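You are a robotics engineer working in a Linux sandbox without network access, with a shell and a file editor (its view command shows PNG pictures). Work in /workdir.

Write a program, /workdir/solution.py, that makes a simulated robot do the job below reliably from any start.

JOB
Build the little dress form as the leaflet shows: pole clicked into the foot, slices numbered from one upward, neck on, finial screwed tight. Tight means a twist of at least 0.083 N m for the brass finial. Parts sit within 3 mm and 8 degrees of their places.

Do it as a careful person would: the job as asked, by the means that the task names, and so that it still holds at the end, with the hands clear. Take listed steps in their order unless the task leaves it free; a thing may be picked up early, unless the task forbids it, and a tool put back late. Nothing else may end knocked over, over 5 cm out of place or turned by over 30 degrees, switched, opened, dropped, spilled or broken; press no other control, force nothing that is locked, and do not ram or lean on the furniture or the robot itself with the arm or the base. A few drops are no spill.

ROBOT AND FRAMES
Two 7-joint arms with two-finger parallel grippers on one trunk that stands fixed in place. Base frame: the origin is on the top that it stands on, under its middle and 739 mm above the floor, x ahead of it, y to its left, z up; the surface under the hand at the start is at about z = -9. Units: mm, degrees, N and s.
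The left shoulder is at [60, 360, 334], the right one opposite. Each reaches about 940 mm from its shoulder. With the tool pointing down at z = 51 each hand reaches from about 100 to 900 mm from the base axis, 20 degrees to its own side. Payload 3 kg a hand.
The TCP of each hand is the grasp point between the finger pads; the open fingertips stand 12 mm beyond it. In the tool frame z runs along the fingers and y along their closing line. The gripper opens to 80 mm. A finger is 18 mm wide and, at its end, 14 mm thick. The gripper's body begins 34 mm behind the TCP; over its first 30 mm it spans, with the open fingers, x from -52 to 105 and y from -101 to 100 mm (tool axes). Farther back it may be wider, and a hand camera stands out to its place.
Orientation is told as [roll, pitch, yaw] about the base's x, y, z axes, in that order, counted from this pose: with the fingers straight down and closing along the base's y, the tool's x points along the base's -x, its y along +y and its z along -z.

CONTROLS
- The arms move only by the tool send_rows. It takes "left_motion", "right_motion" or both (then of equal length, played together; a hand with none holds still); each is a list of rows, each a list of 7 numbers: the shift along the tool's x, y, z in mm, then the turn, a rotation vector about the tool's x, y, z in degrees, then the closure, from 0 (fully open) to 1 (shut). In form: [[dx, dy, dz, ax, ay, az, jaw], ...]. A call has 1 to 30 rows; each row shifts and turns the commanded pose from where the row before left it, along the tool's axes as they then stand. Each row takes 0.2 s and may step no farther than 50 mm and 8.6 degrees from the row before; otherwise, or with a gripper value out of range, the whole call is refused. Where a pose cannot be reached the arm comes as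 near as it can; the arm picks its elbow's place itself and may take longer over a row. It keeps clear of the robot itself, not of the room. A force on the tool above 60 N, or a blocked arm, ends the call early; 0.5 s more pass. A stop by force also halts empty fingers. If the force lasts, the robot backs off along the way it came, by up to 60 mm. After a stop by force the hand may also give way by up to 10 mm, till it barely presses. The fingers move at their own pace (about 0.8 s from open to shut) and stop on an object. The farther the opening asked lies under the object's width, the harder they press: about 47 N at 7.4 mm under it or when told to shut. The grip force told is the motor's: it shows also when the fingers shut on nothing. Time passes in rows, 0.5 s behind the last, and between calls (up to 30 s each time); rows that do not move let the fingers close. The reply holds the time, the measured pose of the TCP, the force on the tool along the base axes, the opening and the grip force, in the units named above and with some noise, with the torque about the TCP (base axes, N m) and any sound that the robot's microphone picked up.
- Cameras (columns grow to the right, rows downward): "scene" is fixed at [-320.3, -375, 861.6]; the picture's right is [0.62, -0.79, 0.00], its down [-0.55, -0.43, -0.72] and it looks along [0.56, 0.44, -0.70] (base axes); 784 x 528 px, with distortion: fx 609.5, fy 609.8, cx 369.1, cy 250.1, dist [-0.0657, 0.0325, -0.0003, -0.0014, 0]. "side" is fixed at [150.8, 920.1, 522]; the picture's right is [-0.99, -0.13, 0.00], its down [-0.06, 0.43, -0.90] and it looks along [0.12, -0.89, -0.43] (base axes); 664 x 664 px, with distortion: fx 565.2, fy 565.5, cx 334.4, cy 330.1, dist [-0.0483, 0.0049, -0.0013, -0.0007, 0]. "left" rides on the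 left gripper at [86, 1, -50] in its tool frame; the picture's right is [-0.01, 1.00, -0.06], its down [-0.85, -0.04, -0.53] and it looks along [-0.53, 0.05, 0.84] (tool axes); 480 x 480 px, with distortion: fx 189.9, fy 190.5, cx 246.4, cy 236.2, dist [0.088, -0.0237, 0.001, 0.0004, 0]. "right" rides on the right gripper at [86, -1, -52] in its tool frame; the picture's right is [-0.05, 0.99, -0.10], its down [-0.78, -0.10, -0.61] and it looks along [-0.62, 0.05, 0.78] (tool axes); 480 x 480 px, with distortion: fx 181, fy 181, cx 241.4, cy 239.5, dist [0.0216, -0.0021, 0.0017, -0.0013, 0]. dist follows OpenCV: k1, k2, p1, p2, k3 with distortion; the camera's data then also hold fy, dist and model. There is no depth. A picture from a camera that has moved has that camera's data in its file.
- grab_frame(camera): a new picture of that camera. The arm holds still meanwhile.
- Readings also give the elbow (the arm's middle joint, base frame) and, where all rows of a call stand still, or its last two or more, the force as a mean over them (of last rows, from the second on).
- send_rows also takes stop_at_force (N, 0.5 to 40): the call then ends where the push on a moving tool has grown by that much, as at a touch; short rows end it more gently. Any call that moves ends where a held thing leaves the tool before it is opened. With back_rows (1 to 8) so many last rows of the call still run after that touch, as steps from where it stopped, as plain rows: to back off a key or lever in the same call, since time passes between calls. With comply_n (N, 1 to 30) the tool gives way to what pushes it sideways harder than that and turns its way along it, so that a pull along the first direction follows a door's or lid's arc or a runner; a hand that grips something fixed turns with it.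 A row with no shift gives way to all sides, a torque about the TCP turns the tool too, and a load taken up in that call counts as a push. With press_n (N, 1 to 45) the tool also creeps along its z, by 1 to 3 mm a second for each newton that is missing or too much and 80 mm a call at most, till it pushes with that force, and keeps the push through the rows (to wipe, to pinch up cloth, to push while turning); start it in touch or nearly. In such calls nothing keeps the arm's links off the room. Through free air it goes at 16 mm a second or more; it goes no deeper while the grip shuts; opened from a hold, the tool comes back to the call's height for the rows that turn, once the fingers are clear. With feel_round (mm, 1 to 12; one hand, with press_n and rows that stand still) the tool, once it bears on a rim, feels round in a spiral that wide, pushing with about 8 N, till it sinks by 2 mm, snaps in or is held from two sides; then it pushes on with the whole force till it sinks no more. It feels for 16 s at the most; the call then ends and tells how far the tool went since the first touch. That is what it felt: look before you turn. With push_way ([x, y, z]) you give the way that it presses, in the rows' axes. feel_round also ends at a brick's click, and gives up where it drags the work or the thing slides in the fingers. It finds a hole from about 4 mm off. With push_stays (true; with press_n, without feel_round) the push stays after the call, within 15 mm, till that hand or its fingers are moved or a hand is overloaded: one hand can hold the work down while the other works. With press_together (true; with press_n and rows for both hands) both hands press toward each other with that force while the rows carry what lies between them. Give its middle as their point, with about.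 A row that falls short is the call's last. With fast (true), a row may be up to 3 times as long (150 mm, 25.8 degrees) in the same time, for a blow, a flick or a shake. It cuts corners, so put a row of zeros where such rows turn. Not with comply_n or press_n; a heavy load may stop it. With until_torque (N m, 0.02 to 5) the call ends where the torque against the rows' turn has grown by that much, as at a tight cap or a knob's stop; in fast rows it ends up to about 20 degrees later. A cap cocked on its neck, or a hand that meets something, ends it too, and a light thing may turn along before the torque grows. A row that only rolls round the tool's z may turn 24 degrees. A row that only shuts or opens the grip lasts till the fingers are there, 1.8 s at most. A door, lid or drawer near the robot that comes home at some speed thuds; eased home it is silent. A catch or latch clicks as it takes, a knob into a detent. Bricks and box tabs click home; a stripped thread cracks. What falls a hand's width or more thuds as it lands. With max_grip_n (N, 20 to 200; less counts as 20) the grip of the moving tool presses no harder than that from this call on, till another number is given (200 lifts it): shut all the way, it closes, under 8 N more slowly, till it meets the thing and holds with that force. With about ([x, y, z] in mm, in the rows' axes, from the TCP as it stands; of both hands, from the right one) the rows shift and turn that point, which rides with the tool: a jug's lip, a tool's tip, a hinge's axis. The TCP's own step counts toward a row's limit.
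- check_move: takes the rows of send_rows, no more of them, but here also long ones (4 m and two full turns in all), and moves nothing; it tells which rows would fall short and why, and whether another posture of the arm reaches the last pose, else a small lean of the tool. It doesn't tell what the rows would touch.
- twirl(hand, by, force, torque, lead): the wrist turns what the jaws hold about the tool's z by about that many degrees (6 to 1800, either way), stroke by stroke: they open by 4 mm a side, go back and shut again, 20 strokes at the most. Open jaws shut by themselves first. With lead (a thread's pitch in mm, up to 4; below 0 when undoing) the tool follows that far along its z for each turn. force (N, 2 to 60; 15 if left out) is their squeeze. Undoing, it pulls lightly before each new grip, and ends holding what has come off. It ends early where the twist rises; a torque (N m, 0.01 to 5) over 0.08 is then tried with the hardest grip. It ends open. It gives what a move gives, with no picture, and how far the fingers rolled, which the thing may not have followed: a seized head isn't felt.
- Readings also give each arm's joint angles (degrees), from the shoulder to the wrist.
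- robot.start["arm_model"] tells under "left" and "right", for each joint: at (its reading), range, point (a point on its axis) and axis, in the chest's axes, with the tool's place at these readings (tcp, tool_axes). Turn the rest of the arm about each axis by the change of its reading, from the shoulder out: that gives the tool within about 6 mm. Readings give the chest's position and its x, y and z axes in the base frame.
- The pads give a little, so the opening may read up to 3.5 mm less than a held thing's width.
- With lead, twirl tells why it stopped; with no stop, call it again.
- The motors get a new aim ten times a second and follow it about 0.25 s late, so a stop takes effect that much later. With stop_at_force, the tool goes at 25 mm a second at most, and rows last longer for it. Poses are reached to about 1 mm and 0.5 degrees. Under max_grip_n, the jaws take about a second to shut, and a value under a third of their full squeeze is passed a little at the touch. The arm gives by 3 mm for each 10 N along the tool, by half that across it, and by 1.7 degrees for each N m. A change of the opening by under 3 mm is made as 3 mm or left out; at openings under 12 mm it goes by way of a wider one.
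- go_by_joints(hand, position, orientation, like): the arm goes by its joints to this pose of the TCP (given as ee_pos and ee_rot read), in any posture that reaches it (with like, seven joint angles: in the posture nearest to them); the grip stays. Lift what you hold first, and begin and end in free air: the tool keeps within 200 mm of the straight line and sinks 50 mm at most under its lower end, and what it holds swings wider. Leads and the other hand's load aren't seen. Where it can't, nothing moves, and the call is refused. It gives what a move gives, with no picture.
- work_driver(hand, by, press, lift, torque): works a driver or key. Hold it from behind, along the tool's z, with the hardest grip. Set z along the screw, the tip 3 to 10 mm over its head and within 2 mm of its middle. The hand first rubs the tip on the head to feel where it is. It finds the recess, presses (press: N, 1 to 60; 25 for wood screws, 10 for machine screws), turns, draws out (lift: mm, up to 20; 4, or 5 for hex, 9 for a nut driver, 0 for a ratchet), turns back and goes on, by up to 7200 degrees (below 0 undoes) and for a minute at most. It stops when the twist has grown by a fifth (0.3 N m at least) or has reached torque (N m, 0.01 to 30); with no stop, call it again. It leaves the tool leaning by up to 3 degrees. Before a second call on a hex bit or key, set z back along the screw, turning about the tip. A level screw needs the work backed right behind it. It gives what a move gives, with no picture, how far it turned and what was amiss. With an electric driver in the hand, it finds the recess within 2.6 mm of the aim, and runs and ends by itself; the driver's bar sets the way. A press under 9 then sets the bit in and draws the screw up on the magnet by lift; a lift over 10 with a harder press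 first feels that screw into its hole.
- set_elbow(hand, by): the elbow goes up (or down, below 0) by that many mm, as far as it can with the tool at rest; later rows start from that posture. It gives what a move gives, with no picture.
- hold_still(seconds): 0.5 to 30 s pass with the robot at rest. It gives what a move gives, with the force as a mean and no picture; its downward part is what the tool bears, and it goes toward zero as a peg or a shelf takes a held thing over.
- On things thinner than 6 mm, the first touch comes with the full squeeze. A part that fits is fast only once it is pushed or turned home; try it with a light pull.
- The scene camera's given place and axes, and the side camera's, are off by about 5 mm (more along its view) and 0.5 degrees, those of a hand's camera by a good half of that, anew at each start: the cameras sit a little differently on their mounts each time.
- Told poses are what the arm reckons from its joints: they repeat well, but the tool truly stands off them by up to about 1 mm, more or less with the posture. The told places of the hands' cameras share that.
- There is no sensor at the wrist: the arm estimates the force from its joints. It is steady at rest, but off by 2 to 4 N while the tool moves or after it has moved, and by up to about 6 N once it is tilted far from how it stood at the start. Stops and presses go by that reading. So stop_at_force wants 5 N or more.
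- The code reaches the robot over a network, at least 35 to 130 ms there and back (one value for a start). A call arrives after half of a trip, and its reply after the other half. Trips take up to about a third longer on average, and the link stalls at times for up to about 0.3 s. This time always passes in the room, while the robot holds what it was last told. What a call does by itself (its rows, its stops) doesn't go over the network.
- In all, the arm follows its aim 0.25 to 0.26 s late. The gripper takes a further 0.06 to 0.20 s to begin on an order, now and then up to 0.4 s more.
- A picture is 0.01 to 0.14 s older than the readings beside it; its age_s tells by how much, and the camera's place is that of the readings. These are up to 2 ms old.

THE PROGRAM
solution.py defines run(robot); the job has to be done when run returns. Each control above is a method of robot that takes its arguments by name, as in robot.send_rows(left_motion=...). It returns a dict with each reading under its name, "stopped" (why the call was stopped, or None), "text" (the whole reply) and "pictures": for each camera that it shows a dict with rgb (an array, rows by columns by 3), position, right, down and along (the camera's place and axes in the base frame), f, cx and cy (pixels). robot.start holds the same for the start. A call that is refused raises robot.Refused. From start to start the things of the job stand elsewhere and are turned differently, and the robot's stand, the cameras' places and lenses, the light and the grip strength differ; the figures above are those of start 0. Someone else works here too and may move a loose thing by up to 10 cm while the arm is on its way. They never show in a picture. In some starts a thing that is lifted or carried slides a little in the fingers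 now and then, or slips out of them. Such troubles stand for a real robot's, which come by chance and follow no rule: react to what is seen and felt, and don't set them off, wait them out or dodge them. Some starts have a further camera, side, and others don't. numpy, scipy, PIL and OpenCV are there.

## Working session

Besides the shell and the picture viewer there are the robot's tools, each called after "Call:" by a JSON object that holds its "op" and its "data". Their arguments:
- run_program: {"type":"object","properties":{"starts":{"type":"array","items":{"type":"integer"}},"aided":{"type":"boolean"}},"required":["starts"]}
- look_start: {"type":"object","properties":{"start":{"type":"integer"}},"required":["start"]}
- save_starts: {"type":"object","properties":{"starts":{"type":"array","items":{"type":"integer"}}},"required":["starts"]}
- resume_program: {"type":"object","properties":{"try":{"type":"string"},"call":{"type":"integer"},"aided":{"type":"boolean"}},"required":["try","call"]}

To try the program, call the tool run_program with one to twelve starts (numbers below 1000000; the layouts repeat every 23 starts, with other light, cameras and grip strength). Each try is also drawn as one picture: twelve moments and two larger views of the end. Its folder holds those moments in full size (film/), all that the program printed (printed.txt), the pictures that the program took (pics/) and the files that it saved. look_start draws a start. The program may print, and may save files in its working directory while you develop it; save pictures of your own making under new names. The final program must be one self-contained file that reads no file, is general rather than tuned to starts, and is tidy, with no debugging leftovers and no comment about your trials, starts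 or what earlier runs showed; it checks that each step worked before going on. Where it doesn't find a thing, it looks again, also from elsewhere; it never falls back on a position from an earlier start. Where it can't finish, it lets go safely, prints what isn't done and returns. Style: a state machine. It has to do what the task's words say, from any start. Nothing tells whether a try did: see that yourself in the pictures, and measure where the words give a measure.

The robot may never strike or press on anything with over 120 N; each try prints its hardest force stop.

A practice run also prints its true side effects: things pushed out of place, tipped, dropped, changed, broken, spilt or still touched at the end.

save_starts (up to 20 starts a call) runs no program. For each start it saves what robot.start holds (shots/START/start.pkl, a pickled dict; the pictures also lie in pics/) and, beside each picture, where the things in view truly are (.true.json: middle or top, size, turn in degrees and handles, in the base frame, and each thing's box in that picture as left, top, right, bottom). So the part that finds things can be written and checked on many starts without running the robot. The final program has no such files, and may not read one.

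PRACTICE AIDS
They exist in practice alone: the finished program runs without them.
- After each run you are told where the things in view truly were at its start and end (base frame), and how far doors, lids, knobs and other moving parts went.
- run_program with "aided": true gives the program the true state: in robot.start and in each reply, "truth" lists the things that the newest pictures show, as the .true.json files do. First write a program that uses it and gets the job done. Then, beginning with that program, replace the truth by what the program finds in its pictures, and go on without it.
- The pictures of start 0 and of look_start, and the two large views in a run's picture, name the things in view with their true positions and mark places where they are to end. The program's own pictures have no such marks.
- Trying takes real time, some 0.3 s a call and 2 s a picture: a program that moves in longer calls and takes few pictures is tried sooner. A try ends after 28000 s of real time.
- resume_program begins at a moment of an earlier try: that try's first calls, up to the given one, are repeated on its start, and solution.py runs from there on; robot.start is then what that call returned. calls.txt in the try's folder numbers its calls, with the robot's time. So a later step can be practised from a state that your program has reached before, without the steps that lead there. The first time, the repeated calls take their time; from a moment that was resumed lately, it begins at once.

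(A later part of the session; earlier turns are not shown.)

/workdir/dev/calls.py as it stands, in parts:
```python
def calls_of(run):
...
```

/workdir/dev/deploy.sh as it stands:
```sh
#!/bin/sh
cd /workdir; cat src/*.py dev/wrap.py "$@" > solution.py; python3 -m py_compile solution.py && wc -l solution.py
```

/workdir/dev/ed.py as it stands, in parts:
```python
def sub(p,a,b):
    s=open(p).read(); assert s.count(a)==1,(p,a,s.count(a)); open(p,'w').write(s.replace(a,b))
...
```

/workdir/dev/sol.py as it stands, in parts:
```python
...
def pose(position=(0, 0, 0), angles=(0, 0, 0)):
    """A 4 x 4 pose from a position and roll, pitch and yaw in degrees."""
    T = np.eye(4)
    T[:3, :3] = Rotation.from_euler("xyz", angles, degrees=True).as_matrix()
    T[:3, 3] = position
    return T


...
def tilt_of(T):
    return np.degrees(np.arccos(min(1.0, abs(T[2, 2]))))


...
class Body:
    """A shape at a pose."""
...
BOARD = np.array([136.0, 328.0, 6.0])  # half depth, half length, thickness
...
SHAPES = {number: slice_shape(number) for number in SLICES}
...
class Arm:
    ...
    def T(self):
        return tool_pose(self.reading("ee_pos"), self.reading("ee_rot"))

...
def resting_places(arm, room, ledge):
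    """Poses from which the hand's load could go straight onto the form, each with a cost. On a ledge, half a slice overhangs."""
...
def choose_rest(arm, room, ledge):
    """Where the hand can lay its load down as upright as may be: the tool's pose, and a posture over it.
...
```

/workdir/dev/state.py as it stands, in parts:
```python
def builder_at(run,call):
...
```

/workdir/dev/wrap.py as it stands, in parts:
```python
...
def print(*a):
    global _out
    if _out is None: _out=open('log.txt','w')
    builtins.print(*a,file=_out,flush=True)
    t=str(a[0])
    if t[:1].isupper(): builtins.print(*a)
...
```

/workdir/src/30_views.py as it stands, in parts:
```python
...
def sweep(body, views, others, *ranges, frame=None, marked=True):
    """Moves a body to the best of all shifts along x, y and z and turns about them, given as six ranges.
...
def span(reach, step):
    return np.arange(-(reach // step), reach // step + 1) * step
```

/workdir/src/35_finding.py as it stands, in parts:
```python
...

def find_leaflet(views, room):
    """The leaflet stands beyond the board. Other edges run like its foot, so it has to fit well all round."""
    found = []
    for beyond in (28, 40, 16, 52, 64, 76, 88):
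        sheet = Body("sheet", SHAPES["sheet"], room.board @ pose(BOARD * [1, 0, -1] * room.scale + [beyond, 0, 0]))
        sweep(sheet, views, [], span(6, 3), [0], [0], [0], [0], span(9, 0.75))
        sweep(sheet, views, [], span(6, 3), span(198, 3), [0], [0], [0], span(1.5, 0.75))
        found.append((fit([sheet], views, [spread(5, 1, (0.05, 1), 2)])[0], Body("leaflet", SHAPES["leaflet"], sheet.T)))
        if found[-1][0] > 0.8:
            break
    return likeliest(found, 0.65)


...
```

```bash
cd /workdir && cat dev/ed.py dev/state.py dev/calls.py dev/part.sh dev/close.py dev/wrap.py; python3 - <<'E'
exec(open('dev/ed.py').read())
sub('src/35_finding.py','''def find_leaflet(views, room):
    """The leaflet stands beyond the board. Other edges run like its foot, so it has to fit well all round."""
    found = []
    for beyond in (28, 40, 16, 52, 64, 76, 88):
        sheet = Body("sheet", SHAPES["sheet"], room.board @ pose(BOARD * [1, 0, -1] * room.scale + [beyond, 0, 0]))
        sweep(sheet, views, [], span(6, 3), [0], [0], [0], [0], span(9, 0.75))
        sweep(sheet, views, [], span(6, 3), span(198, 3), [0], [0], [0], span(1.5, 0.75))
        found''','''def leaflet_guesses(views, room):
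    """The leaflet's face where it was last seen, and at several distances beyond the board."""
    if "leaflet" in room.things:
        yield Body("sheet", SHAPES["sheet"], room.things["leaflet"].T)
    for beyond in (28, 40, 16, 52, 64, 76, 88):
        sheet = Body("sheet", SHAPES["sheet"], room.board @ pose(BOARD * [1, 0, -1] * room.scale + [beyond, 0, 0]))
        sweep(sheet, views, [], span(6, 3), [0], [0], [0], [0], span(9, 0.75))
        sweep(sheet, views, [], span(6, 3), span(198, 3), [0], [0], [0], span(1.5, 0.75))
        yield sheet


def find_leaflet(views, room):
    """Other edges run like the leaflet's foot, so it has to fit well all round."""
    found = []
    for sheet in leaflet_guesses(views, room):
        found''')
E
grep -n "def fit" -A50 src/30_views.py
```

```text
def sub(p,a,b):
    s=open(p).read(); assert s.count(a)==1,(p,a,s.count(a)); open(p,'w').write(s.replace(a,b))
def cut(p,a,b,new):
    s=open(p).read(); i=s.index(a); j=s.index(b,i); open(p,'w').write(s[:i]+new+s[j:])
def builder_at(run,call):
    C=calls_of(run); B=Builder(Fake(unpack(C[0][2]))); sn=C[call][3][1]
    for c in C[1:call]:
        if not isinstance(c[2],str) and c[0]!='grab_frame': B.link.readings.update(c[2])
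    B.room.furnish(sn['board'],sn['scale']); B.count=sn['count']
    B.room.things={k:thing_of(sn,k) for k in sn['things'] if not isinstance(k,tuple)}
    B.arm=B.arms[sn['arm']=='right']
    if sn['held']: B.arm.held=held_of(sn)
    return B
def calls_of(run):
    f=open(f'/workdir/runs/{run}/log.pkl','rb'); out=[None]; st=('?',dict(arm='right',count=0))
    while True:
        try: name,kw,r=pickle.load(f)
        except Exception: break
        if name=='start': out[0]=(name,kw,r,None); continue
        if name=='state': st=(kw,r); continue
        out.append((name,kw,r,st))
    return out
def show_calls(run,a,b):
    C=calls_of(run)
    for i in range(a,min(b+1,len(C))):
        name,kw,r,st=C[i]; s=st[1]['arm'] if 'hand' not in kw else kw['hand']
        for k in kw:
            if k.endswith('_motion'): s=k[:-7]
        if isinstance(r,str): print(i,name,'REFUSED',r[:80]); continue
        if name=='grab_frame': print(i,st[0],'pic',kw); continue
        m=kw.get(s+'_motion'); o={k:v for k,v in kw.items() if not k.endswith('_motion') and k not in('like','position','orientation','hand')}
        print(i,st[0],name[:6],s[0],(len(m),np.sum(m,0)[:6].round(1).tolist(),round(m[-1][6],2)) if m else '',o or '',r[s+'_ee_pos'],r[s+'_ee_rot'],'F',r[s+'_wrist_force'],'Tz',r[s+'_wrist_torque'][2],'w',r[s+'_width'],(r['stopped'] or '')[:30],r.get('heard',''),'t',r['clock'])
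#!/bin/bash
# part.sh RUN PART [lines]
awk -v p="$2" '/^[a-z_]+ [a-z0-9]+ call/{on=($2==p)} on' runs/$1/log.txt | grep -v -E "reads|knob|hover off|eyes|err mean" | sed 's/; the c.*//; s/send_rows //' | cut -c1-150 | head -${3:-60}
import glob, os, sys
from multiprocessing import Pool
pat=sys.argv[1] if len(sys.argv)>1 else '05*'
def one(run):
    C=calls_of(run); B=Builder(Fake(unpack(C[0][2]))); out=[]; dev=[]; press=set()
    for i,(name,kw,r,st) in enumerate(C[1:],1):
        if isinstance(r,str) or name=='grab_frame' or st[1].get('board') is None: continue
        press|={l for l in r['text'].split('\n') if 'hardest' in l}
        sn=st[1]; s=kw.get('hand') or ([k[:-7] for k in kw if k.endswith('_motion')]+[None])[0]
        if s is None: continue
        a=B.arms[s=='right']; q=np.array([r[s+'_joint angles']])
        if name=='go_by_joints' and not r['stopped']: dev.append((np.abs(q[0]-kw['like'])[[1,3,4,5]].max().round(1),run,i,st[0],q[0].round(),np.round(kw['like'])))
        if getattr(B,'sn',None) is not sn:
            B.sn=sn; B.room.furnish(sn['board'],sn['scale']); B.room.things={k:thing_of(sn,k) for k in sn['things'] if k in('form','leaflet','pole')}
        m,rr,l=a.chain.cover(q,HAND_ROUGH); mv=(l>=2)&(l<6)
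        g,n=min((b.gap(m[:,mv],rr[mv]).min().round(),b.name) for b in B.room.stand+B.room.around+list(B.room.things.values()))
        out.append((float(g),n,run,i,st[0]))
    best={}
    for o in sorted(out,reverse=True): best[o[1],o[4]]=o
    return list(best.values()),dev,press
runs=[os.path.basename(os.path.dirname(f)) for f in sorted(glob.glob(f'/workdir/runs/{pat}/log.pkl'))]
with Pool(2) as p: R=p.map(one,runs)
for o in sorted(sum([r[0] for r in R],[]))[:16]: print(o)
for o in sorted(sum([r[1] for r in R],[]),key=lambda o:-o[0])[:8]: print(*o)
print([(run,r[2]) for run,r in zip(runs,R) if r[2]])


# ---- dev wrapper
DEBUG = True
import builtins
_out=None
def print(*a):
    global _out
    if _out is None: _out=open('log.txt','w')
    builtins.print(*a,file=_out,flush=True)
    t=str(a[0])
    if t[:1].isupper(): builtins.print(*a)
import pickle, time, traceback
np.set_printoptions(precision=2, suppress=True, linewidth=170)
def key_(n):
    for i,k in enumerate(['one','two','three','four','five','six','seven','eight']):
        if n==f'number {k} slice': return i+1
    return n.split()[-1]
def pack(r):
    r=dict(r); r['pictures']={k:{**p,'rgb':cv2.imencode('.png',p['rgb'],[cv2.IMWRITE_PNG_COMPRESSION,1])[1]} for k,p in r.get('pictures',{}).items()}
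    return r
class Spy:
    def __init__(s,robot):
        s.r=robot; s.Refused=robot.Refused; s.start=robot.start; s.n=0; s.pics=0; s.truth={}
        s.f=None if 'replay' in vars(type(robot)) else open('log.pkl','wb'); s.put(('start',{},pack(robot.start)))
    def put(s,x):
        if s.f: pickle.dump(x,s.f); s.f.flush()
    def __getattr__(s,name):
        def call(**kw):
            s.n+=1
            try: r=getattr(s.r,name)(**kw)
            except s.Refused as e:
                s.put((name,kw,str(e))); print('   !refused',s.n,name,str(e)[:110]); raise
            s.put((name,kw,pack(r))); s.pics+=name=='grab_frame'
            for t in r.get('truth',[]) if name=='grab_frame' else []: s.truth[key_(t['name'])]=t
            odd=[l[:90] for l in r['text'].split('\n') if l.startswith(('heard','stopped','fingers rolled')) or 'leant' in l or 'short' in l]
            if odd: print('   !',s.n,name,odd)
            return r
        return call
def _state(name):
    old=getattr(Builder,name)
    def new(self):
        spy=self.link.robot; t=time.process_time()
        print(f"{name} {ORDER[min(self.count,10)]} call {spy.n} pic {spy.pics} t {self.link.readings['clock']}")
        spy.put(('state',name,dict(count=self.count,arm=self.arm.side,things={k:(b.T,b.scale) for k,b in self.room.things.items()},board=self.room.board,scale=self.room.scale,
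            eyes=[a.eye.error.copy() for a in self.arms],casts=[a.eye.cast for a in self.arms],held=self.arm.held and (self.arm.held.name,self.arm.held.T),way=self.way,surveys=self.surveys,aims=[(a.aim,a.opening) for a in self.arms])))
        try: return old(self)
        finally:
            a=self.arm
            if name=='survey':
                print('   eyes',[a.eye.error[:3] for a in self.arms],'scale %.3f'%self.room.scale,'cpu %.0f'%(time.process_time()-t),{k:round(np.degrees(np.arccos(b.T[2,2].clip(-1,1)))) for k,b in self.room.things.items() if b.T[2,2]<.9995})
                E=[b.world(b.shape.height/2*UP)-spy.truth[k]['centre'] for k,b in self.room.things.items() if k in spy.truth and k in ORDER]
                if E: print('   err mean',np.mean(E,0),'max',np.abs(E).max(0))
            if name in('fetch','line_up') and a.held:
                H=DOWN@a.held.T
                print('   held',a.side,H[:3,3],Rotation.from_matrix(H[:3,:3]).as_euler('xyz',degrees=True).round(1),'w',a.width,'tool',a.reading('ee_pos'),a.reading('ee_rot'))
            if name=='line_up' and self.way: print('   hover off',(a.T-self.way[1])[:3,3],'form',self.form.T[:3,3],'%.1f'%yaw_of(self.form.T),[spy.truth['foot'][k] for k in('centre','yaw')] if 'foot' in spy.truth else '')
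    setattr(Builder,name,new)
for _s in State:
    if _s is not State.DONE: _state(_s.name.lower())
_run=run
def run(robot):
    try: _run(Spy(robot))
    except Exception: print(traceback.format_exc())
153:def fit(bodies, views, spreads, others=(), reaches=(5, 4, 3, 2, 2, 1.5), calibrate=False):
154-    """Moves bodies onto the edges in views and tells what share of each body's edges was found.
155-
156-    With calibrate, the common size of the bodies and the errors of the cameras are found along with them.
157-    """
158-    eyes = list({id(view.eye): view.eye for view in views}.values())
159-    starts = [body.T for body in bodies]
160-    at_eyes = 6 * len(bodies)
161-    at_views = at_eyes + 6 * len(eyes)
162-    slack = np.concatenate([*spreads, np.tile(spread(3, 6, 0.4, 0.4) if calibrate else [1e-6] * 6, len(eyes)),
163-                            np.full(3 * len(views), 0.4 if calibrate else 1e-6), [0.05 if calibrate else 1e-7]])
164-    for reach in reaches:
165-        drift = np.concatenate([between(T, body.T) for T, body in zip(starts, bodies)]
166-                               + [eye.error * calibrate for eye in eyes] + [view.error * calibrate for view in views] + [[0]])
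167-        normal, pull = np.diag(slack ** -2.0), -drift / slack ** 2
168-        tally = np.zeros((len(bodies), 2))
169-        for (b, body), (v, view) in product(enumerate(bodies), enumerate(views)):
170-            edges = Edges(view, body, [*bodies, *others], marked=reach < 3.5)
171-            if len(edges) < 12:
172-                continue
173-            points, pixels, normals, slopes = edges.geometry(view, body)
174-            offsets, trust = edges.match(view, pixels, normals, reach)
175-            weights = trust / (1 + (offsets / (0.3 * reach)) ** 2) * min(1.0, 250 / len(edges))
176-            arms, R = points - body.T[:3, 3], body.T[:3, :3]
177-            J = np.c_[slopes @ R, np.cross(arms, slopes) @ R, -slopes @ view.T[:3, :3],
178-                      -np.cross(points - view.place, slopes) @ view.T[:3, :3], -slopes, (slopes * arms).sum(1)]
179-            e = at_eyes + 6 * eyes.index(view.eye)
180-            columns = np.r_[6 * b:6 * b + 6, e:e + 6, at_views + 3 * v:at_views + 3 * v + 3, len(slack) - 1]
181-            normal[np.ix_(columns, columns)] += J.T @ (weights[:, None] * J)
182-            pull[columns] += J.T @ (weights * offsets)
183-            tally[b] += (trust * (np.abs(offsets) < 0.8)).sum(), len(edges)
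184-        step = slack * np.linalg.solve(normal * np.outer(slack, slack), pull * slack)
185-        for b, body in enumerate(bodies):
186-            body.T = body.T @ nudge(step[6 * b:6 * b + 6])
187-        if calibrate:
188-            for body in bodies:
189-                body.scale *= 1 + step[-1]
190-            for e, eye in enumerate(eyes):
191-                eye.error += step[at_eyes + 6 * e:at_eyes + 6 * e + 6]
192-            for v, view in enumerate(views):
193-                view.error += step[at_views + 3 * v:at_views + 3 * v + 3]
194-                view.update()
195-    return tally[:, 0] / np.maximum(tally[:, 1], 40)
196-
197-
198-def sweep(body, views, others, *ranges, frame=None, marked=True):
199-    """Moves a body to the best of all shifts along x, y and z and turns about them, given as six ranges.
200-
201-    The axes are its own, or those of a frame. Tells how strong its edges are there.
202-    """
203-    frame = body.T if frame is None else frame
```

```bash
cd /workdir && ./py <<'E'
import glob,os,time
n=0
for f in sorted(glob.glob('runs/06*/log.pkl'))+sorted(glob.glob('runs/059*/log.pkl')):
    run=f.split('/')[1]
    C=calls_of(run); seen=None
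    for i,c in enumerate(C[1:],1):
        if c[3][0]=='set_down' and c[3][1] is not seen:
            seen=c[3][1]
            B=builder_at(run,i)
            if not B.arm.held: continue
            t=time.time()
            ledge=B.slippery and B.arm.held.T[2,2]<0
            try:
                rp=resting_places(B.arm,B.room,ledge)
                tool,q=choose_rest(B.arm,B.room,ledge)
                print(run,i,B.part,'ledge',ledge,len(rp),(tool@B.arm.held.T)[:3,3],'tilt %.0f'%tilt_of(tool@B.arm.held.T),'%.1fs'%(time.time()-t),flush=True)
            except Trouble as e: print(run,i,B.part,e)
E
```

```text
061_start1072 162 pole ledge False 2 [445.84  19.12   8.68] tilt 0 0.0s
061_start1072 267 pole ledge False 2 [445.84  19.12   8.68] tilt 0 0.0s
061_start1072 515 8 ledge True 16 [ 384.45 -203.72    4.98] tilt 0 11.2s
061_start1072 573 finial ledge False 64 [291.89 401.74   6.51] tilt 0 35.1s
061_start1072 590 finial ledge False 64 [371.81 398.1    5.79] tilt 0 34.4s
061_start1072 607 finial ledge False 64 [371.81 398.1    6.21] tilt 0 32.2s
061_start1072 624 finial ledge False 64 [371.81 398.1    5.89] tilt 0 35.3s
061_start1072 643 finial ledge False 64 [371.81 398.1    5.95] tilt 0 35.8s
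061_start1072 660 finial ledge False 64 [371.81 398.1    5.5 ] tilt 0 35.0s
061_start1072 677 finial ledge False 64 [371.81 398.1    6.61] tilt 0 33.7s
061_start1072 694 finial ledge False 64 [371.81 398.1    5.88] tilt 0 33.6s
061_start1072 711 finial ledge False 64 [371.81 398.1    6.47] tilt 0 35.6s
061_start1072 728 finial ledge False 64 [371.81 398.1    6.26] tilt 0 35.8s
061_start1072 745 finial ledge False 64 [371.81 398.1    5.84] tilt 0 37.1s
061_start1072 762 finial ledge False 64 [371.81 398.1    6.34] tilt 0 36.2s
061_start1072 779 finial ledge False 64 [371.81 398.1    5.88] tilt 0 37.5s
061_start1072 796 finial ledge False 64 [371.81 398.1    6.25] tilt 0 36.6s
061_start1072 815 finial ledge False 64 [371.81 398.1    5.82] tilt 0 34.6s
061_start1073 203 8 ledge True 16 [ 431.01 -367.45   -3.18] tilt 0 11.8s
061_start1074 287 8 ledge True 16 [ 330.3  -408.24    1.83] tilt 0 12.6s
061_start1075 264 8 ledge True 16 [ 360.89 -343.54   -0.36] tilt 0 10.1s
Still running in the background as job /tmp/bash_jobs.1000/026a6f003002 (pid 13955).
```

```bash
cd /workdir && kill -- -$(cat /tmp/bash_jobs.1000/026a6f003002/pid); cp -r src dev/keep/src_w11a; dev/deploy.sh
```

```text
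2088 solution.py
```

Call:
{"op": "run_program", "data": {"starts": [1083,1084,1085,1086,1087,1088,1089,1090,1091,1092,1094,1095]}}

```text
start 1083: the program ran to its end; ended at 609 s after 389 calls; force stops 0; side effects: none; picture: runs/062_start1083/film.png
truly, at the start (base frame, mm): iron foot middle [395.0, -51.0, 26.0], turned -1.0 degrees; number one slice middle [218.0, -55.0, 7.0], turned 89.0 degrees; number two slice middle [348.0, -250.0, 7.0], turned 47.0 degrees; number three slice middle [245.0, 48.0, 7.0], turned -88.0 degrees; number four slice middle [372.0, 233.0, 7.0], turned -45.0 degrees; number five slice middle [445.0, 140.0, 7.0], turned -41.0 degrees; number six slice middle [365.0, 68.0, 7.0], turned 138.0 degrees; number seven slice middle [219.0, -235.0, 7.0], turned -5.0 degrees; number eight slice middle [337.0, -414.0, 4.0], turned -107.0 degrees; wooden neck middle [439.0, 258.0, 8.0], turned 28.0 degrees; flat pole middle [423.0, -167.0, 86.0], turned -88.0 degrees; brass finial middle [479.0, 221.0, 13.0], turned 104.0 degrees; leaflet middle [615.0, -129.0, 126.0], turned -98.0 degrees; orange t-shirt middle [359.0, 439.0, 24.0], its own corners (two of the hem, then the upper outer ends) [[370.0, 404.0, 0.0], [375.0, 431.0, -5.0], [448.0, 491.0, -5.0], [256.0, 418.0, -5.0]], the middle of its top edge [344.0, 484.0, -5.0], 21% lying open; blue work board middle [340.0, -60.0, 8.0], turned -93.0 degrees
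truly, at the end (base frame, mm): iron foot middle [396.0, -51.0, 26.0], turned -1.0 degrees; number one slice middle [396.0, -51.0, 61.0], turned -2.0 degrees; number two slice middle [396.0, -50.0, 75.0], turned -2.0 degrees; number three slice middle [396.0, -51.0, 90.0], turned 178.0 degrees; number four slice middle [396.0, -50.0, 105.0], turned -1.0 degrees; number five slice middle [396.0, -51.0, 120.0], turned -2.0 degrees; number six slice middle [396.0, -51.0, 135.0], turned 178.0 degrees; number seven slice middle [396.0, -51.0, 149.0], turned -2.0 degrees; number eight slice middle [396.0, -51.0, 164.0], turned -1.0 degrees; wooden neck middle [396.0, -51.0, 180.0], turned -2.0 degrees; flat pole middle [396.0, -51.0, 116.0], turned -1.0 degrees; brass finial middle [396.0, -51.0, 204.0], turned -124.0 degrees
The finial has taken a twist of at least 0.10 N m.
The dress form is built.

start 1084: the program ran to its end; ended at 707 s after 428 calls; force stops 0; side effects: none; picture: runs/062_start1084/film.png
truly, at the start (base frame, mm): iron foot middle [368.0, 106.0, 29.0], turned -148.0 degrees; number one slice middle [420.0, 274.0, 8.0], turned -173.0 degrees; number two slice middle [305.0, 246.0, 8.0], turned -92.0 degrees; number three slice middle [218.0, 0.0, 8.0], turned -114.0 degrees; number four slice middle [206.0, 315.0, 8.0], turned -132.0 degrees; number five slice middle [393.0, -37.0, 8.0], turned 150.0 degrees; number six slice middle [319.0, -217.0, 8.0], turned 128.0 degrees; number seven slice middle [204.0, 395.0, 8.0], turned 7.0 degrees; number eight slice middle [524.0, -177.0, 8.0], turned -11.0 degrees; wooden neck middle [392.0, 414.0, 9.0], turned 175.0 degrees; flat pole middle [458.0, -2.0, 93.0],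 turned -88.0 degrees; brass finial middle [246.0, 247.0, 15.0], turned -127.0 degrees; leaflet middle [612.0, 177.0, 126.0], turned -83.0 degrees; blue work board middle [352.0, 96.0, 9.0], turned -84.0 degrees
truly, at the end (base frame, mm): iron foot middle [369.0, 106.0, 29.0], turned -154.0 degrees; number one slice middle [369.0, 106.0, 66.0], turned -154.0 degrees; number two slice middle [369.0, 106.0, 82.0], turned -152.0 degrees; number three slice middle [368.0, 106.0, 97.0], turned -154.0 degrees; number four slice middle [369.0, 106.0, 113.0], turned -154.0 degrees; number five slice middle [368.0, 106.0, 129.0], turned -154.0 degrees; number six slice middle [368.0, 106.0, 145.0], turned 26.0 degrees; number seven slice middle [369.0, 106.0, 161.0], turned 26.0 degrees; number eight slice middle [369.0, 106.0, 177.0], turned 26.0 degrees; wooden neck middle [369.0, 106.0, 194.0], turned -154.0 degrees; flat pole middle [369.0, 106.0, 125.0], turned -154.0 degrees; brass finial middle [369.0, 106.0, 219.0], turned 177.0 degrees; leaflet middle [612.0, 177.0, 126.0], turned -83.0 degrees
INSPECT: slice 4 is not to be seen in its place
The finial has taken a twist of at least 0.17 N m.
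The dress form is built.

start 1085: the program ran to its end; ended at 641 s after 387 calls; force stops 0; side effects: none; picture: runs/062_start1085/film.png
truly, at the start (base frame, mm): iron foot middle [334.0, 4.0, 29.0], turned -179.0 degrees; number one slice middle [432.0, -175.0, 9.0], turned -126.0 degrees; number two slice middle [226.0, 159.0, 8.0], turned -115.0 degrees; number three slice middle [453.0, -26.0, 9.0], turned 0.0 degrees; number four slice middle [370.0, 208.0, 9.0], turned -149.0 degrees; number five slice middle [472.0, 140.0, 9.0], turned 155.0 degrees; number six slice middle [244.0, -215.0, 9.0], turned 46.0 degrees; number seven slice middle [261.0, -89.0, 9.0], turned 80.0 degrees; number eight slice middle [415.0, -340.0, 9.0], turned 48.0 degrees; wooden neck middle [290.0, 297.0, 10.0], turned 41.0 degrees; flat pole middle [445.0, -113.0, 89.0], turned 85.0 degrees; brass finial middle [247.0, 325.0, 14.0], turned -128.0 degrees; leaflet middle [638.0, -47.0, 129.0], turned -94.0 degrees; blue work board middle [364.0, -3.0, 11.0], turned -95.0 degrees; orange t-shirt middle [373.0, 519.0, 27.0], its own corners (two of the hem, then the upper outer ends) [[384.0, 484.0, 3.0], [389.0, 510.0, -2.0], [463.0, 569.0, -3.0], [270.0, 499.0, -2.0]], the middle of its top edge [359.0, 564.0, -2.0], 21% lying open
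truly, at the end (base frame, mm): iron foot middle [334.0, 6.0, 29.0], turned -180.0 degrees; number one slice middle [334.0, 6.0, 63.0], turned 178.0 degrees; number two slice middle [335.0, 6.0, 78.0], turned 179.0 degrees; number three slice middle [335.0, 6.0, 93.0], turned -1.0 degrees; number four slice middle [334.0, 6.0, 108.0], turned 180.0 degrees; number five slice middle [334.0, 6.0, 123.0], turned 178.0 degrees; number six slice middle [334.0, 6.0, 138.0], turned 0.0 degrees; number seven slice middle [334.0, 6.0, 152.0], turned -1.0 degrees; number eight slice middle [334.0, 6.0, 167.0], turned 179.0 degrees; wooden neck middle [334.0, 6.0, 183.0], turned -1.0 degrees; flat pole middle [334.0, 6.0, 119.0], turned 179.0 degrees; brass finial middle [334.0, 6.0, 207.0], turned 157.0 degrees
The finial has taken a twist of at least 0.30 N m.
The dress form is built.

start 1086: the program ran to its end; ended at 646 s after 413 calls; force stops 0; side effects: none; picture: runs/062_start1086/film.png
truly, at the start (base frame, mm): iron foot middle [307.0, 14.0, 25.0], turned -3.0 degrees; number one slice middle [318.0, -149.0, 5.0], turned 116.0 degrees; number two slice middle [219.0, 213.0, 4.0], turned -68.0 degrees; number three slice middle [188.0, -55.0, 5.0], turned 86.0 degrees; number four slice middle [444.0, 29.0, 5.0], turned 82.0 degrees; number five slice middle [360.0, 224.0, 5.0], turned 136.0 degrees; number six slice middle [215.0, -251.0, 5.0], turned 22.0 degrees; number seven slice middle [393.0, 142.0, 5.0], turned -112.0 degrees; number eight slice middle [418.0, -277.0, 5.0], turned -64.0 degrees; wooden neck middle [312.0, 322.0, 6.0], turned -63.0 degrees; flat pole middle [411.0, -100.0, 85.0], turned 81.0 degrees;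 brass finial middle [447.0, 311.0, 12.0], turned 13.0 degrees; leaflet middle [601.0, -25.0, 125.0], turned -99.0 degrees; blue work board middle [339.0, 16.0, 7.0], turned -99.0 degrees; orange t-shirt middle [389.0, 536.0, 23.0], its own corners (two of the hem, then the upper outer ends) [[397.0, 500.0, -1.0], [404.0, 526.0, -7.0], [482.0, 579.0, -7.0], [284.0, 524.0, -7.0]], the middle of its top edge [378.0, 582.0, -6.0], 21% lying open
truly, at the end (base frame, mm): iron foot middle [307.0, 14.0, 25.0], turned -4.0 degrees; number one slice middle [307.0, 14.0, 60.0], turned 176.0 degrees; number two slice middle [307.0, 14.0, 75.0], turned 176.0 degrees; number three slice middle [307.0, 14.0, 90.0], turned -4.0 degrees; number four slice middle [306.0, 14.0, 104.0], turned 175.0 degrees; number five slice middle [306.0, 14.0, 119.0], turned 175.0 degrees; number six slice middle [307.0, 14.0, 134.0], turned -5.0 degrees; number seven slice middle [307.0, 14.0, 149.0], turned 176.0 degrees; number eight slice middle [307.0, 14.0, 164.0], turned -5.0 degrees; wooden neck middle [307.0, 14.0, 180.0], turned -5.0 degrees; flat pole middle [307.0, 14.0, 115.0], turned 175.0 degrees; brass finial middle [307.0, 14.0, 205.0], turned 63.0 degrees
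The finial has taken a twist of at least 0.16 N m.
The dress form is built.

start 1087: the program ran to its end; ended at 631 s after 396 calls; force stops 0; side effects: none; picture: runs/062_start1087/film.png
truly, at the start (base frame, mm): iron foot middle [285.0, -44.0, 24.0], turned 6.0 degrees; number one slice middle [168.0, -106.0, 4.0], turned 135.0 degrees; number two slice middle [183.0, 235.0, 3.0], turned 114.0 degrees; number three slice middle [180.0, -271.0, 4.0], turned -145.0 degrees; number four slice middle [441.0, 144.0, 4.0], turned 68.0 degrees; number five slice middle [426.0, 287.0, 4.0], turned -80.0 degrees; number six slice middle [328.0, 190.0, 4.0], turned -165.0 degrees; number seven slice middle [306.0, -177.0, 4.0], turned -150.0 degrees; number eight slice middle [392.0, -282.0, 4.0], turned -172.0 degrees; wooden neck middle [237.0, 116.0, 5.0], turned 178.0 degrees; flat pole middle [373.0, -117.0, 84.0], turned 82.0 degrees; brass finial middle [234.0, 314.0, 11.0], turned 73.0 degrees; leaflet middle [561.0, -38.0, 124.0], turned -98.0 degrees; blue work board middle [299.0, -3.0, 5.0], turned -98.0 degrees
truly, at the end (base frame, mm): iron foot middle [285.0, -44.0, 24.0], turned 6.0 degrees; number one slice middle [285.0, -44.0, 58.0], turned -173.0 degrees; number two slice middle [285.0, -44.0, 73.0], turned 4.0 degrees; number three slice middle [284.0, -44.0, 88.0], turned -175.0 degrees; number four slice middle [284.0, -44.0, 103.0], turned 8.0 degrees; number five slice middle [285.0, -44.0, 118.0], turned -174.0 degrees; number six slice middle [285.0, -44.0, 133.0], turned -175.0 degrees; number seven slice middle [284.0, -44.0, 148.0], turned -174.0 degrees; number eight slice middle [285.0, -44.0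, 163.0], turned -175.0 degrees; wooden neck middle [285.0, -44.0, 179.0], turned -175.0 degrees; flat pole middle [285.0, -44.0, 114.0], turned -175.0 degrees; brass finial middle [285.0, -44.0, 203.0], turned 121.0 degrees
The finial has taken a twist of at least 0.55 N m.
The dress form is built.

start 1088: the program ran to its end; ended at 691 s after 409 calls; force stops 0; side effects: none; picture: runs/062_start1088/film.png
truly, at the start (base frame, mm): iron foot middle [307.0, 40.0, 26.0], turned -170.0 degrees; number one slice middle [276.0, 342.0, 5.0], turned 60.0 degrees; number two slice middle [208.0, 218.0, 4.0], turned -52.0 degrees; number three slice middle [179.0, -4.0, 3.0], turned 53.0 degrees; number four slice middle [460.0, 181.0, 5.0], turned -128.0 degrees; number five slice middle [345.0, 195.0, 5.0], turned 109.0 degrees; number six slice middle [286.0, -239.0, 5.0], turned 53.0 degrees; number seven slice middle [430.0, 83.0, 5.0], turned 13.0 degrees; number eight slice middle [462.0, -284.0, 5.0], turned -9.0 degrees; wooden neck middle [349.0, 286.0, 6.0], turned 134.0 degrees; flat pole middle [428.0, -97.0, 90.0], turned 84.0 degrees; brass finial middle [492.0, 289.0, 12.0], turned 50.0 degrees; leaflet middle [609.0, -12.0, 124.0], turned -97.0 degrees; blue work board middle [346.0, 23.0, 7.0], turned -96.0 degrees; orange t-shirt middle [374.0, 540.0, 22.0], its own corners (two of the hem, then the upper outer ends) [[384.0, 505.0, -2.0], [390.0, 531.0, -8.0], [465.0, 588.0, -8.0], [270.0, 524.0, -8.0]], the middle of its top edge [361.0, 585.0, -7.0], 21% lying open
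truly, at the end (base frame, mm): iron foot middle [308.0, 40.0, 26.0], turned -170.0 degrees; number one slice middle [308.0, 40.0, 63.0], turned 11.0 degrees; number two slice middle [308.0, 40.0, 79.0], turned -170.0 degrees; number three slice middle [308.0, 40.0, 95.0], turned 10.0 degrees; number four slice middle [308.0, 40.0, 110.0], turned -169.0 degrees; number five slice middle [308.0, 40.0, 126.0], turned -169.0 degrees; number six slice middle [308.0, 40.0, 142.0], turned -169.0 degrees; number seven slice middle [307.0, 40.0, 158.0], turned 10.0 degrees; number eight slice middle [308.0, 40.0, 174.0], turned 10.0 degrees; wooden neck middle [308.0, 40.0, 191.0], turned 13.0 degrees; flat pole middle [308.0, 40.0, 122.0], turned -170.0 degrees; brass finial middle [308.0, 40.0, 217.0], turned -39.0 degrees
FETCH: the fingers met something on the way to slice 7
The finial has taken a twist of at least 0.12 N m.
The dress form is built.

start 1089: the program ran to its end; ended at 697 s after 411 calls; force stops 0; side effects: none; picture: runs/062_start1089/film.png
truly, at the start (base frame, mm): iron foot middle [319.0, -173.0, 30.0], turned 97.0 degrees; number one slice middle [301.0, -433.0, 11.0], turned -165.0 degrees; number two slice middle [269.0, -29.0, 11.0], turned -153.0 degrees; number three slice middle [138.0, -161.0, 5.0], turned 48.0 degrees; number four slice middle [502.0, 149.0, 9.0], turned -53.0 degrees; number five slice middle [437.0, -164.0, 11.0], turned 178.0 degrees; number six slice middle [341.0, -289.0, 11.0], turned -96.0 degrees; number seven slice middle [412.0, 4.0, 11.0], turned -170.0 degrees; number eight slice middle [457.0, -404.0, 11.0], turned 176.0 degrees; wooden neck middle [424.0, 162.0, 12.0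], turned 83.0 degrees; flat pole middle [426.0, -254.0, 90.0], turned -92.0 degrees; brass finial middle [207.0, 158.0, 15.0], turned -2.0 degrees; leaflet middle [594.0, -145.0, 130.0], turned -93.0 degrees; blue work board middle [340.0, -150.0, 12.0], turned -92.0 degrees
truly, at the end (base frame, mm): iron foot middle [318.0, -173.0, 30.0], turned 82.0 degrees; number one slice middle [319.0, -173.0, 64.0], turned -98.0 degrees; number two slice middle [319.0, -173.0, 79.0], turned 84.0 degrees; number three slice middle [319.0, -173.0, 94.0], turned 81.0 degrees; number four slice middle [318.0, -173.0, 109.0], turned -99.0 degrees; number five slice middle [318.0, -173.0, 123.0], turned -97.0 degrees; number six slice middle [319.0, -173.0, 138.0], turned -97.0 degrees; number seven slice middle [319.0, -173.0, 153.0], turned 82.0 degrees; number eight slice middle [318.0, -173.0, 168.0], turned -98.0 degrees; wooden neck middle [318.0, -173.0, 183.0], turned 83.0 degrees; flat pole middle [318.0, -173.0, 119.0], turned -98.0 degrees; brass finial middle [318.0, -173.0, 207.0], turned -162.0 degrees; leaflet middle [594.0, -145.0, 130.0], turned -93.0 degrees; orange t-shirt middle [324.0, 372.0, 28.0], its own corners (two of the hem, then the upper outer ends) [[336.0, 338.0, 4.0], [340.0, 365.0, -1.0], [410.0, 427.0, -1.0], [221.0, 347.0, -1.0]], the middle of its top edge [307.0, 416.0, 0.0], 21% lying open
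FETCH: slice 7 is not where it was
The finial has taken a twist of at least 0.23 N m.
The dress form is built.

start 1090: the program ran to its end; ended at 623 s after 415 calls; force stops 0; side effects: none; picture: runs/062_start1090/film.png
truly, at the start (base frame, mm): iron foot middle [382.0, -170.0, 26.0], turned -93.0 degrees; number one slice middle [446.0, 27.0, 6.0], turned 91.0 degrees; number two slice middle [265.0, -166.0, 6.0], turned 117.0 degrees; number three slice middle [229.0, 67.0, 6.0], turned 104.0 degrees; number four slice middle [383.0, 218.0, 1.0], turned -24.0 degrees; number five slice middle [381.0, -287.0, 6.0], turned -14.0 degrees; number six slice middle [369.0, -36.0, 6.0], turned -115.0 degrees; number seven slice middle [406.0, -413.0, 6.0], turned -3.0 degrees; number eight slice middle [559.0, -432.0, 5.0], turned 19.0 degrees; wooden neck middle [453.0, 104.0, 7.0], turned 129.0 degrees; flat pole middle [476.0, -249.0, 86.0], turned -86.0 degrees; brass finial middle [281.0, 173.0, 11.0], turned -40.0 degrees; leaflet middle [636.0, -98.0, 126.0], turned -84.0 degrees; blue work board middle [375.0, -156.0, 8.0], turned -84.0 degrees; orange t-shirt middle [289.0, 371.0, 24.0], its own corners (two of the hem, then the upper outer ends) [[306.0, 339.0, 0.0], [306.0, 366.0, -6.0], [367.0, 438.0, -6.0], [191.0, 333.0, -6.0]], the middle of its top edge [266.0, 413.0, -5.0], 21% lying open
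truly, at the end (base frame, mm): iron foot middle [383.0, -170.0, 26.0], turned -93.0 degrees; number one slice middle [384.0, -170.0, 61.0], turned 88.0 degrees; number two slice middle [383.0, -170.0, 76.0], turned 87.0 degrees; number three slice middle [384.0, -169.0, 91.0], turned 86.0 degrees; number four slice middle [384.0, -170.0, 106.0], turned -93.0 degrees; number five slice middle [384.0, -170.0, 120.0], turned 87.0 degrees; number six slice middle [383.0, -170.0, 135.0], turned -93.0 degrees; number seven slice middle [384.0, -169.0, 150.0], turned -94.0 degrees; number eight slice middle [383.0, -170.0, 166.0], turned -93.0 degrees; wooden neck middle [383.0, -170.0, 182.0], turned 86.0 degrees; flat pole middle [383.0, -170.0, 116.0], turned -93.0 degrees; brass finial middle [383.0, -170.0, 206.0], turned -171.0 degrees
The finial has taken a twist of at least 0.29 N m.
The dress form is built.

start 1091: the program ran to its end; ended at 789 s after 479 calls; force stops 1, the hardest at 60 N; side effects: none; picture: runs/062_start1091/film.png
truly, at the start (base frame, mm): iron foot middle [330.0, -15.0, 27.0], turned -97.0 degrees; number one slice middle [223.0, -326.0, 6.0], turned 18.0 degrees; number two slice middle [200.0, 169.0, 5.0], turned 18.0 degrees; number three slice middle [357.0, -258.0, 7.0], turned -83.0 degrees; number four slice middle [357.0, 348.0, 5.0], turned -52.0 degrees; number five slice middle [430.0, 10.0, 7.0], turned 129.0 degrees; number six slice middle [176.0, -116.0, 7.0], turned -28.0 degrees; number seven slice middle [312.0, 131.0, 7.0], turned 65.0 degrees; number eight slice middle [304.0, -120.0, 7.0], turned -67.0 degrees; wooden neck middle [471.0, 291.0, 8.0], turned -26.0 degrees; flat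 pole middle [390.0, -119.0, 87.0], turned -105.0 degrees; brass finial middle [244.0, 277.0, 13.0], turned -9.0 degrees; leaflet middle [587.0, -56.0, 126.0], turned -99.0 degrees; orange t-shirt middle [388.0, 518.0, 24.0], its own corners (two of the hem, then the upper outer ends) [[395.0, 482.0, 0.0], [403.0, 508.0, -5.0], [482.0, 559.0, -6.0], [283.0, 510.0, -5.0]], the middle of its top edge [378.0, 564.0, -5.0], 21% lying open
truly, at the end (base frame, mm): iron foot middle [330.0, -14.0, 27.0], turned -116.0 degrees; number one slice middle [330.0, -14.0, 61.0], turned 65.0 degrees; number two slice middle [330.0, -15.0, 77.0], turned 64.0 degrees; number three slice middle [330.0, -14.0, 92.0], turned -117.0 degrees; number four slice middle [329.0, -15.0, 107.0], turned 63.0 degrees; number five slice middle [330.0, -15.0, 122.0], turned 67.0 degrees; number six slice middle [330.0, -15.0, 137.0], turned -116.0 degrees; number seven slice middle [330.0, -15.0, 152.0], turned -116.0 degrees; number eight slice middle [330.0, -15.0, 167.0], turned 65.0 degrees; wooden neck middle [330.0, -15.0, 183.0], turned 65.0 degrees; flat pole middle [330.0, -14.0, 118.0], turned -116.0 degrees; brass finial middle [330.0, -14.0, 207.0], turned -80.0 degrees
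LINE_UP: the left arm was stopped on its way: stopped (left hand): the held thing left the tool; the commanded pose is now the measured one
LOWER: the neck did not go onto the form
The finial has taken a twist of at least 0.27 N m.
The dress form is built.

start 1092: the program ran to its end; ended at 656 s after 391 calls; force stops 0; side effects: none; picture: runs/062_start1092/film.png
truly, at the start (base frame, mm): iron foot middle [343.0, -45.0, 27.0], turned -171.0 degrees; number one slice middle [334.0, 76.0, 6.0], turned 137.0 degrees; number two slice middle [204.0, 91.0, 6.0], turned -121.0 degrees; number three slice middle [196.0, -92.0, 4.0], turned -113.0 degrees; number four slice middle [396.0, 290.0, 6.0], turned -101.0 degrees; number five slice middle [450.0, -6.0, 6.0], turned -115.0 degrees; number six slice middle [383.0, -226.0, 6.0], turned 121.0 degrees; number seven slice middle [523.0, -337.0, 6.0], turned -112.0 degrees; number eight slice middle [276.0, -320.0, 6.0], turned 44.0 degrees; wooden neck middle [454.0, 175.0, 7.0], turned 111.0 degrees; flat pole middle [462.0, -162.0, 91.0], turned 95.0 degrees; brass finial middle [412.0, 183.0, 13.0], turned 108.0 degrees; leaflet middle [622.0, -43.0, 125.0], turned -84.0 degrees; blue work board middle [358.0, -62.0, 8.0], turned -85.0 degrees
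truly, at the end (base frame, mm): iron foot middle [344.0, -45.0, 27.0], turned 175.0 degrees; number one slice middle [344.0, -45.0, 64.0], turned 175.0 degrees; number two slice middle [344.0, -45.0, 80.0], turned 173.0 degrees; number three slice middle [344.0, -45.0, 96.0], turned 174.0 degrees; number four slice middle [344.0, -45.0, 112.0], turned 174.0 degrees; number five slice middle [344.0, -45.0, 127.0], turned 174.0 degrees; number six slice middle [345.0, -45.0, 143.0], turned 174.0 degrees; number seven slice middle [345.0, -45.0, 159.0], turned -6.0 degrees; number eight slice middle [345.0, -44.0, 175.0], turned -6.0 degrees; wooden neck middle [344.0, -44.0, 192.0], turned 174.0 degrees; flat pole middle [344.0, -45.0, 123.0], turned 174.0 degrees; brass finial middle [344.0, -45.0, 218.0], turned 32.0 degrees
The finial has taken a twist of at least 0.33 N m.
The dress form is built.

start 1094: the program ran to its end; ended at 735 s after 455 calls; force stops 0; side effects: none; picture: runs/062_start1094/film.png
truly, at the start (base frame, mm): iron foot middle [289.0, 6.0, 32.0], turned -179.0 degrees; number one slice middle [377.0, -185.0, 11.0], turned -156.0 degrees; number two slice middle [370.0, 328.0, 11.0], turned 165.0 degrees; number three slice middle [162.0, -4.0, 11.0], turned 179.0 degrees; number four slice middle [447.0, 188.0, 11.0], turned -167.0 degrees; number five slice middle [226.0, 352.0, 11.0], turned 132.0 degrees; number six slice middle [165.0, -146.0, 11.0], turned -124.0 degrees; number seven slice middle [320.0, 178.0, 11.0], turned 100.0 degrees; number eight slice middle [401.0, -312.0, 11.0], turned 73.0 degrees; wooden neck middle [300.0, 277.0, 12.0], turned 12.0 degrees; flat pole middle [393.0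, -96.0, 96.0], turned 81.0 degrees; brass finial middle [463.0, 339.0, 18.0], turned -42.0 degrees; leaflet middle [592.0, 19.0, 130.0], turned -98.0 degrees; blue work board middle [316.0, 27.0, 13.0], turned -99.0 degrees; orange t-shirt middle [364.0, 547.0, 28.0], its own corners (two of the hem, then the upper outer ends) [[372.0, 512.0, 4.0], [380.0, 538.0, -2.0], [457.0, 591.0, -2.0], [260.0, 535.0, -2.0]], the middle of its top edge [353.0, 593.0, -1.0], 21% lying open
truly, at the end (base frame, mm): iron foot middle [290.0, 6.0, 32.0], turned -179.0 degrees; number one slice middle [290.0, 7.0, 69.0], turned -179.0 degrees; number two slice middle [290.0, 7.0, 85.0], turned -179.0 degrees; number three slice middle [290.0, 6.0, 101.0], turned 180.0 degrees; number four slice middle [290.0, 7.0, 117.0], turned -177.0 degrees; number five slice middle [289.0, 6.0, 133.0], turned -180.0 degrees; number six slice middle [290.0, 6.0, 149.0], turned 180.0 degrees; number seven slice middle [290.0, 7.0, 165.0], turned 180.0 degrees; number eight slice middle [290.0, 6.0, 181.0], turned 1.0 degrees; wooden neck middle [290.0, 6.0, 198.0], turned 2.0 degrees; flat pole middle [290.0, 6.0, 128.0], turned -180.0 degrees; brass finial middle [290.0, 7.0, 223.0], turned 151.0 degrees
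FETCH: slice 7 did not come up
FETCH: slice 7 did not come up
FETCH: the finial did not come up
The finial has taken a twist of at least 0.53 N m.
The dress form is built.

start 1095: the program ran to its end; ended at 754 s after 437 calls; force stops 0; side effects: none; picture: runs/062_start1095/film.png
truly, at the start (base frame, mm): iron foot middle [357.0, 131.0, 33.0], turned -100.0 degrees; number one slice middle [368.0, 24.0, 13.0], turned -18.0 degrees; number two slice middle [242.0, 251.0, 13.0], turned -130.0 degrees; number three slice middle [227.0, 91.0, 13.0], turned 35.0 degrees; number four slice middle [493.0, 450.0, 13.0], turned -113.0 degrees; number five slice middle [453.0, 242.0, 13.0], turned -166.0 degrees; number six slice middle [297.0, -136.0, 13.0], turned -100.0 degrees; number seven slice middle [377.0, 251.0, 13.0], turned 83.0 degrees; number eight slice middle [461.0, -114.0, 13.0], turned 161.0 degrees; wooden neck middle [456.0, 375.0, 14.0], turned 29.0 degrees; flat pole middle [446.0, 19.0, 95.0], turned 87.0 degrees; brass finial middle [266.0, 409.0, 20.0], turned 8.0 degrees; leaflet middle [624.0, 117.0, 132.0], turned -93.0 degrees; orange t-shirt middle [351.0, 651.0, 30.0], its own corners (two of the hem, then the upper outer ends) [[363.0, 616.0, 6.0], [367.0, 643.0, 1.0], [439.0, 704.0, 1.0], [248.0, 628.0, 1.0]], the middle of its top edge [335.0, 695.0, 1.0], 21% lying open
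truly, at the end (base frame, mm): iron foot middle [357.0, 132.0, 33.0], turned -100.0 degrees; number one slice middle [358.0, 132.0, 69.0], turned 79.0 degrees; number two slice middle [357.0, 132.0, 84.0], turned 80.0 degrees; number three slice middle [357.0, 132.0, 99.0], turned 79.0 degrees; number four slice middle [357.0, 132.0, 115.0], turned -101.0 degrees; number five slice middle [357.0, 132.0, 130.0], turned -101.0 degrees; number six slice middle [357.0, 132.0, 145.0], turned -100.0 degrees; number seven slice middle [357.0, 132.0, 160.0], turned 80.0 degrees; number eight slice middle [357.0, 132.0, 176.0], turned 81.0 degrees; wooden neck middle [357.0, 132.0, 192.0], turned 81.0 degrees; flat pole middle [357.0, 132.0, 125.0], turned 80.0 degrees; brass finial middle [357.0, 132.0, 217.0], turned -171.0 degrees
FETCH: slice 4 is not where it was
The finial has taken a twist of at least 0.19 N m.
The dress form is built.
```

```bash
cd /workdir && grep leant runs/062*/log.txt; grep -h -E "^\s+! " runs/062*/log.txt | sed -E 's/^ +! [0-9]+ //' | sed -E 's/[0-9]+(\.[0-9]+)?/N/g' | cut -c1-150 | sort | uniq -c | sort -rn | head -30; ./py '062*' < dev/close.py; dev/part.sh 062_start1091 neck 70
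```

```text
     57 send_rows ['stopped in row N (right hand): the force on the tool changed by as much as was asked; the ']
     41 send_rows ['stopped in row N (right hand): the torque grew by the amount asked; the commanded pose is ']
     25 send_rows ['heard: thud']
     11 send_rows ['stopped in row N (right hand): the torque grew by the amount asked; the commanded pose is']
     10 send_rows ['stopped in row N (left hand): the force on the tool changed by as much as was asked; the c']
      6 send_rows ['heard: snap']
      4 send_rows ['heard: snap', 'stopped in row N (right hand): the force on the tool changed by as much as was asked; the ']
      3 send_rows ['stopped in row N (left hand): the torque grew by the amount asked; the commanded pose is n']
      3 send_rows ['stopped in row N (left hand): the held thing left the tool; the commanded pose is now the ']
      2 send_rows ['stopped in row N (right hand): the force on the tool changed by as much as was asked; the']
      2 send_rows ['heard: snap', 'stopped in row N (right hand): the force on the tool changed by as much as was asked; the']
      1 send_rows ['stopped in row N (right hand): the force on the tool passed its limit at N N (the reading']
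      1 go_by_joints ['stopped (left hand): the held thing left the tool; the commanded pose is now the measured ']
(8.0, 'form', '062_start1092', 52, 'fetch')
(16.0, 'leaflet', '062_start1086', 206, 'fetch')
(17.0, 'form', '062_start1085', 96, 'fetch')
(17.0, 'form', '062_start1088', 149, 'fetch')
(17.0, 'wall', '062_start1095', 437, 'leave')
(18.0, 'wall', '062_start1095', 93, 'survey')
(19.0, 'wall', '062_start1095', 135, 'fetch')
(20.0, 'stand', '062_start1085', 244, 'fetch')
(22.0, 'form', '062_start1089', 127, 'fetch')
(22.0, 'stand', '062_start1095', 297, 'fetch')
(25.0, 'form', '062_start1091', 156, 'fetch')
(28.0, 'form', '062_start1086', 125, 'fetch')
(30.0, 'form', '062_start1084', 52, 'fetch')
(31.0, 'stand', '062_start1087', 199, 'set_down')
(31.0, 'wall', '062_start1084', 150, 'fetch')
(31.0, 'wall', '062_start1086', 202, 'fetch')
4.5 062_start1092 107 fetch [  59.   52.    4.   79.   -4.   50. -194.] [  63.   51.    0.   79.    0.   50. -196.]
3.1 062_start1085 169 fetch [ 48.   2.   5. 167.  -3.  11. -24.] [ 54.   2.   0. 167.   0.  11. -26.]
3.1 062_start1094 301 fetch [  55.   39.    4.   92.   -3.   49. -121.] [  59.   39.    0.   92.   -0.   49. -123.]
3.1 062_start1095 69 fetch [  70.   36.    3.  107.   -3.   37. -154.] [  73.   36.    0.  107.   -0.   37. -156.]
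3.0 062_start1085 206 fetch [  68.   45.    3.   91.   -3.   44. -118.] [  71.   44.    0.   91.   -0.   44. -120.]
2.8 062_start1085 74 fetch [  69.   24.    4.  128.  -20.   27. -155.] [  73.   24.    0.  129.  -17.   26. -157.]
2.8 062_start1094 227 fetch [ 66.  59.   2.  65.  -3.  56. -30.] [ 67.  59.   0.  65.   0.  56. -32.]
2.7 062_start1083 106 fetch [ 60.  41.   2.  98.  -3.  41. -71.] [ 62.  41.   0.  98.  -0.  41. -73.]
[('062_start1091', {'stops so far: 1, the hardest at 60 N'})]
fetch neck call 302 pic 64 t 507.5
   recognise neck 0.86
   load 1 0.76 [ -1.71   0.4  -11.96]
   held right [ -1.71   0.4  -11.96] [  1.2  -2.2 178.8] w 28.1 tool [471.2 290.7  74.2] [  0.1   0.  -25.4]
line_up neck call 312 pic 66 t 522.5
   load 1 0.77 [ -0.07   0.7  -12.88]
   form 0.52 tip 0.60 [ 0.08 -0.16  0.12]
   held right [ -0.07   0.7  -12.88] [  0.7  -1.1 177. ] w 28.1 tool [331.1 -16.  228.4] [ 0.7 -0.9 87.8]
lower neck call 315 pic 67 t 528.0
   ! 321 ['stopped in row 8 (right hand): the force on the tool changed by as much as was asked; the ']
   lowered 11.3 [0. 0.] off [ 0.05 -0.27]
   ! 324 ['stopped in row 4 (right hand): the force on the tool changed by as much as was asked; the ']
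   lowered 11.0 [0. 0.] off [0.1  0.45]
   ! 327 ['stopped in row 3 (right hand): the force on the tool changed by as much as was asked; the ']
   lowered 9.8 [0.8 0. ] off [1.35 0.23]
   ! 330 ['stopped in row 4 (right hand): the force on the tool changed by as much as was asked; the ']
   lowered 10.4 [0.25 0.76] off [0.   0.54]
   ! 333 ['stopped in row 3 (right hand): the force on the tool changed by as much as was asked; the ']
   lowered 10.1 [-0.65  0.47] off [-0.74  0.49]
   ! 336 ['stopped in row 4 (right hand): the force on the tool changed by as much as was asked; the ']
   lowered 10.4 [-0.65 -0.47] off [-0.67 -0.5 ]
   ! 339 ['stopped in row 3 (right hand): the force on the tool changed by as much as was asked; the ']
   lowered 10.0 [ 0.25 -0.76] off [ 0.43 -0.86]
LOWER: the neck did not go onto the form
recover neck call 340 pic 67 t 554.1
line_up neck call 342 pic 67 t 557.1
   load 1 0.78 [ -0.26   0.43 -12.67]
   form 0.60 tip 0.64 [ 0.08 -0.03  0.12]
   held right [ -0.26   0.43 -12.67] [  1.1  -0.1 161.8] w 27.9 tool [330.7  23.4 230.2] [ 0.3 -1.2 87.7]
line_up neck call 344 pic 68 t 558.4
   load 1 0.87 [ -0.2    0.69 -12.72]
   form 0.67 tip 0.65 [-0.25 -0.11  0.1 ]
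   held right [ -0.2    0.69 -12.72] [  0.3  -0.5 162.1] w 27.9 tool [331.1 -15.6 228.2] [  0.1  -0.5 102.4]
lower neck call 347 pic 69 t 561.4
   ! 351 ['stopped in row 8 (right hand): the force on the tool changed by as much as was asked; the ']
   lowered 11.0 [0. 0.] off [0.4  0.96]
   lowered 27.5 [0. 0.] off [-0.3  -0.04]
inspect neck call 354 pic 69 t 570.0
   mounted neck 0.55 [-0.16  0.07 -0.61]
```

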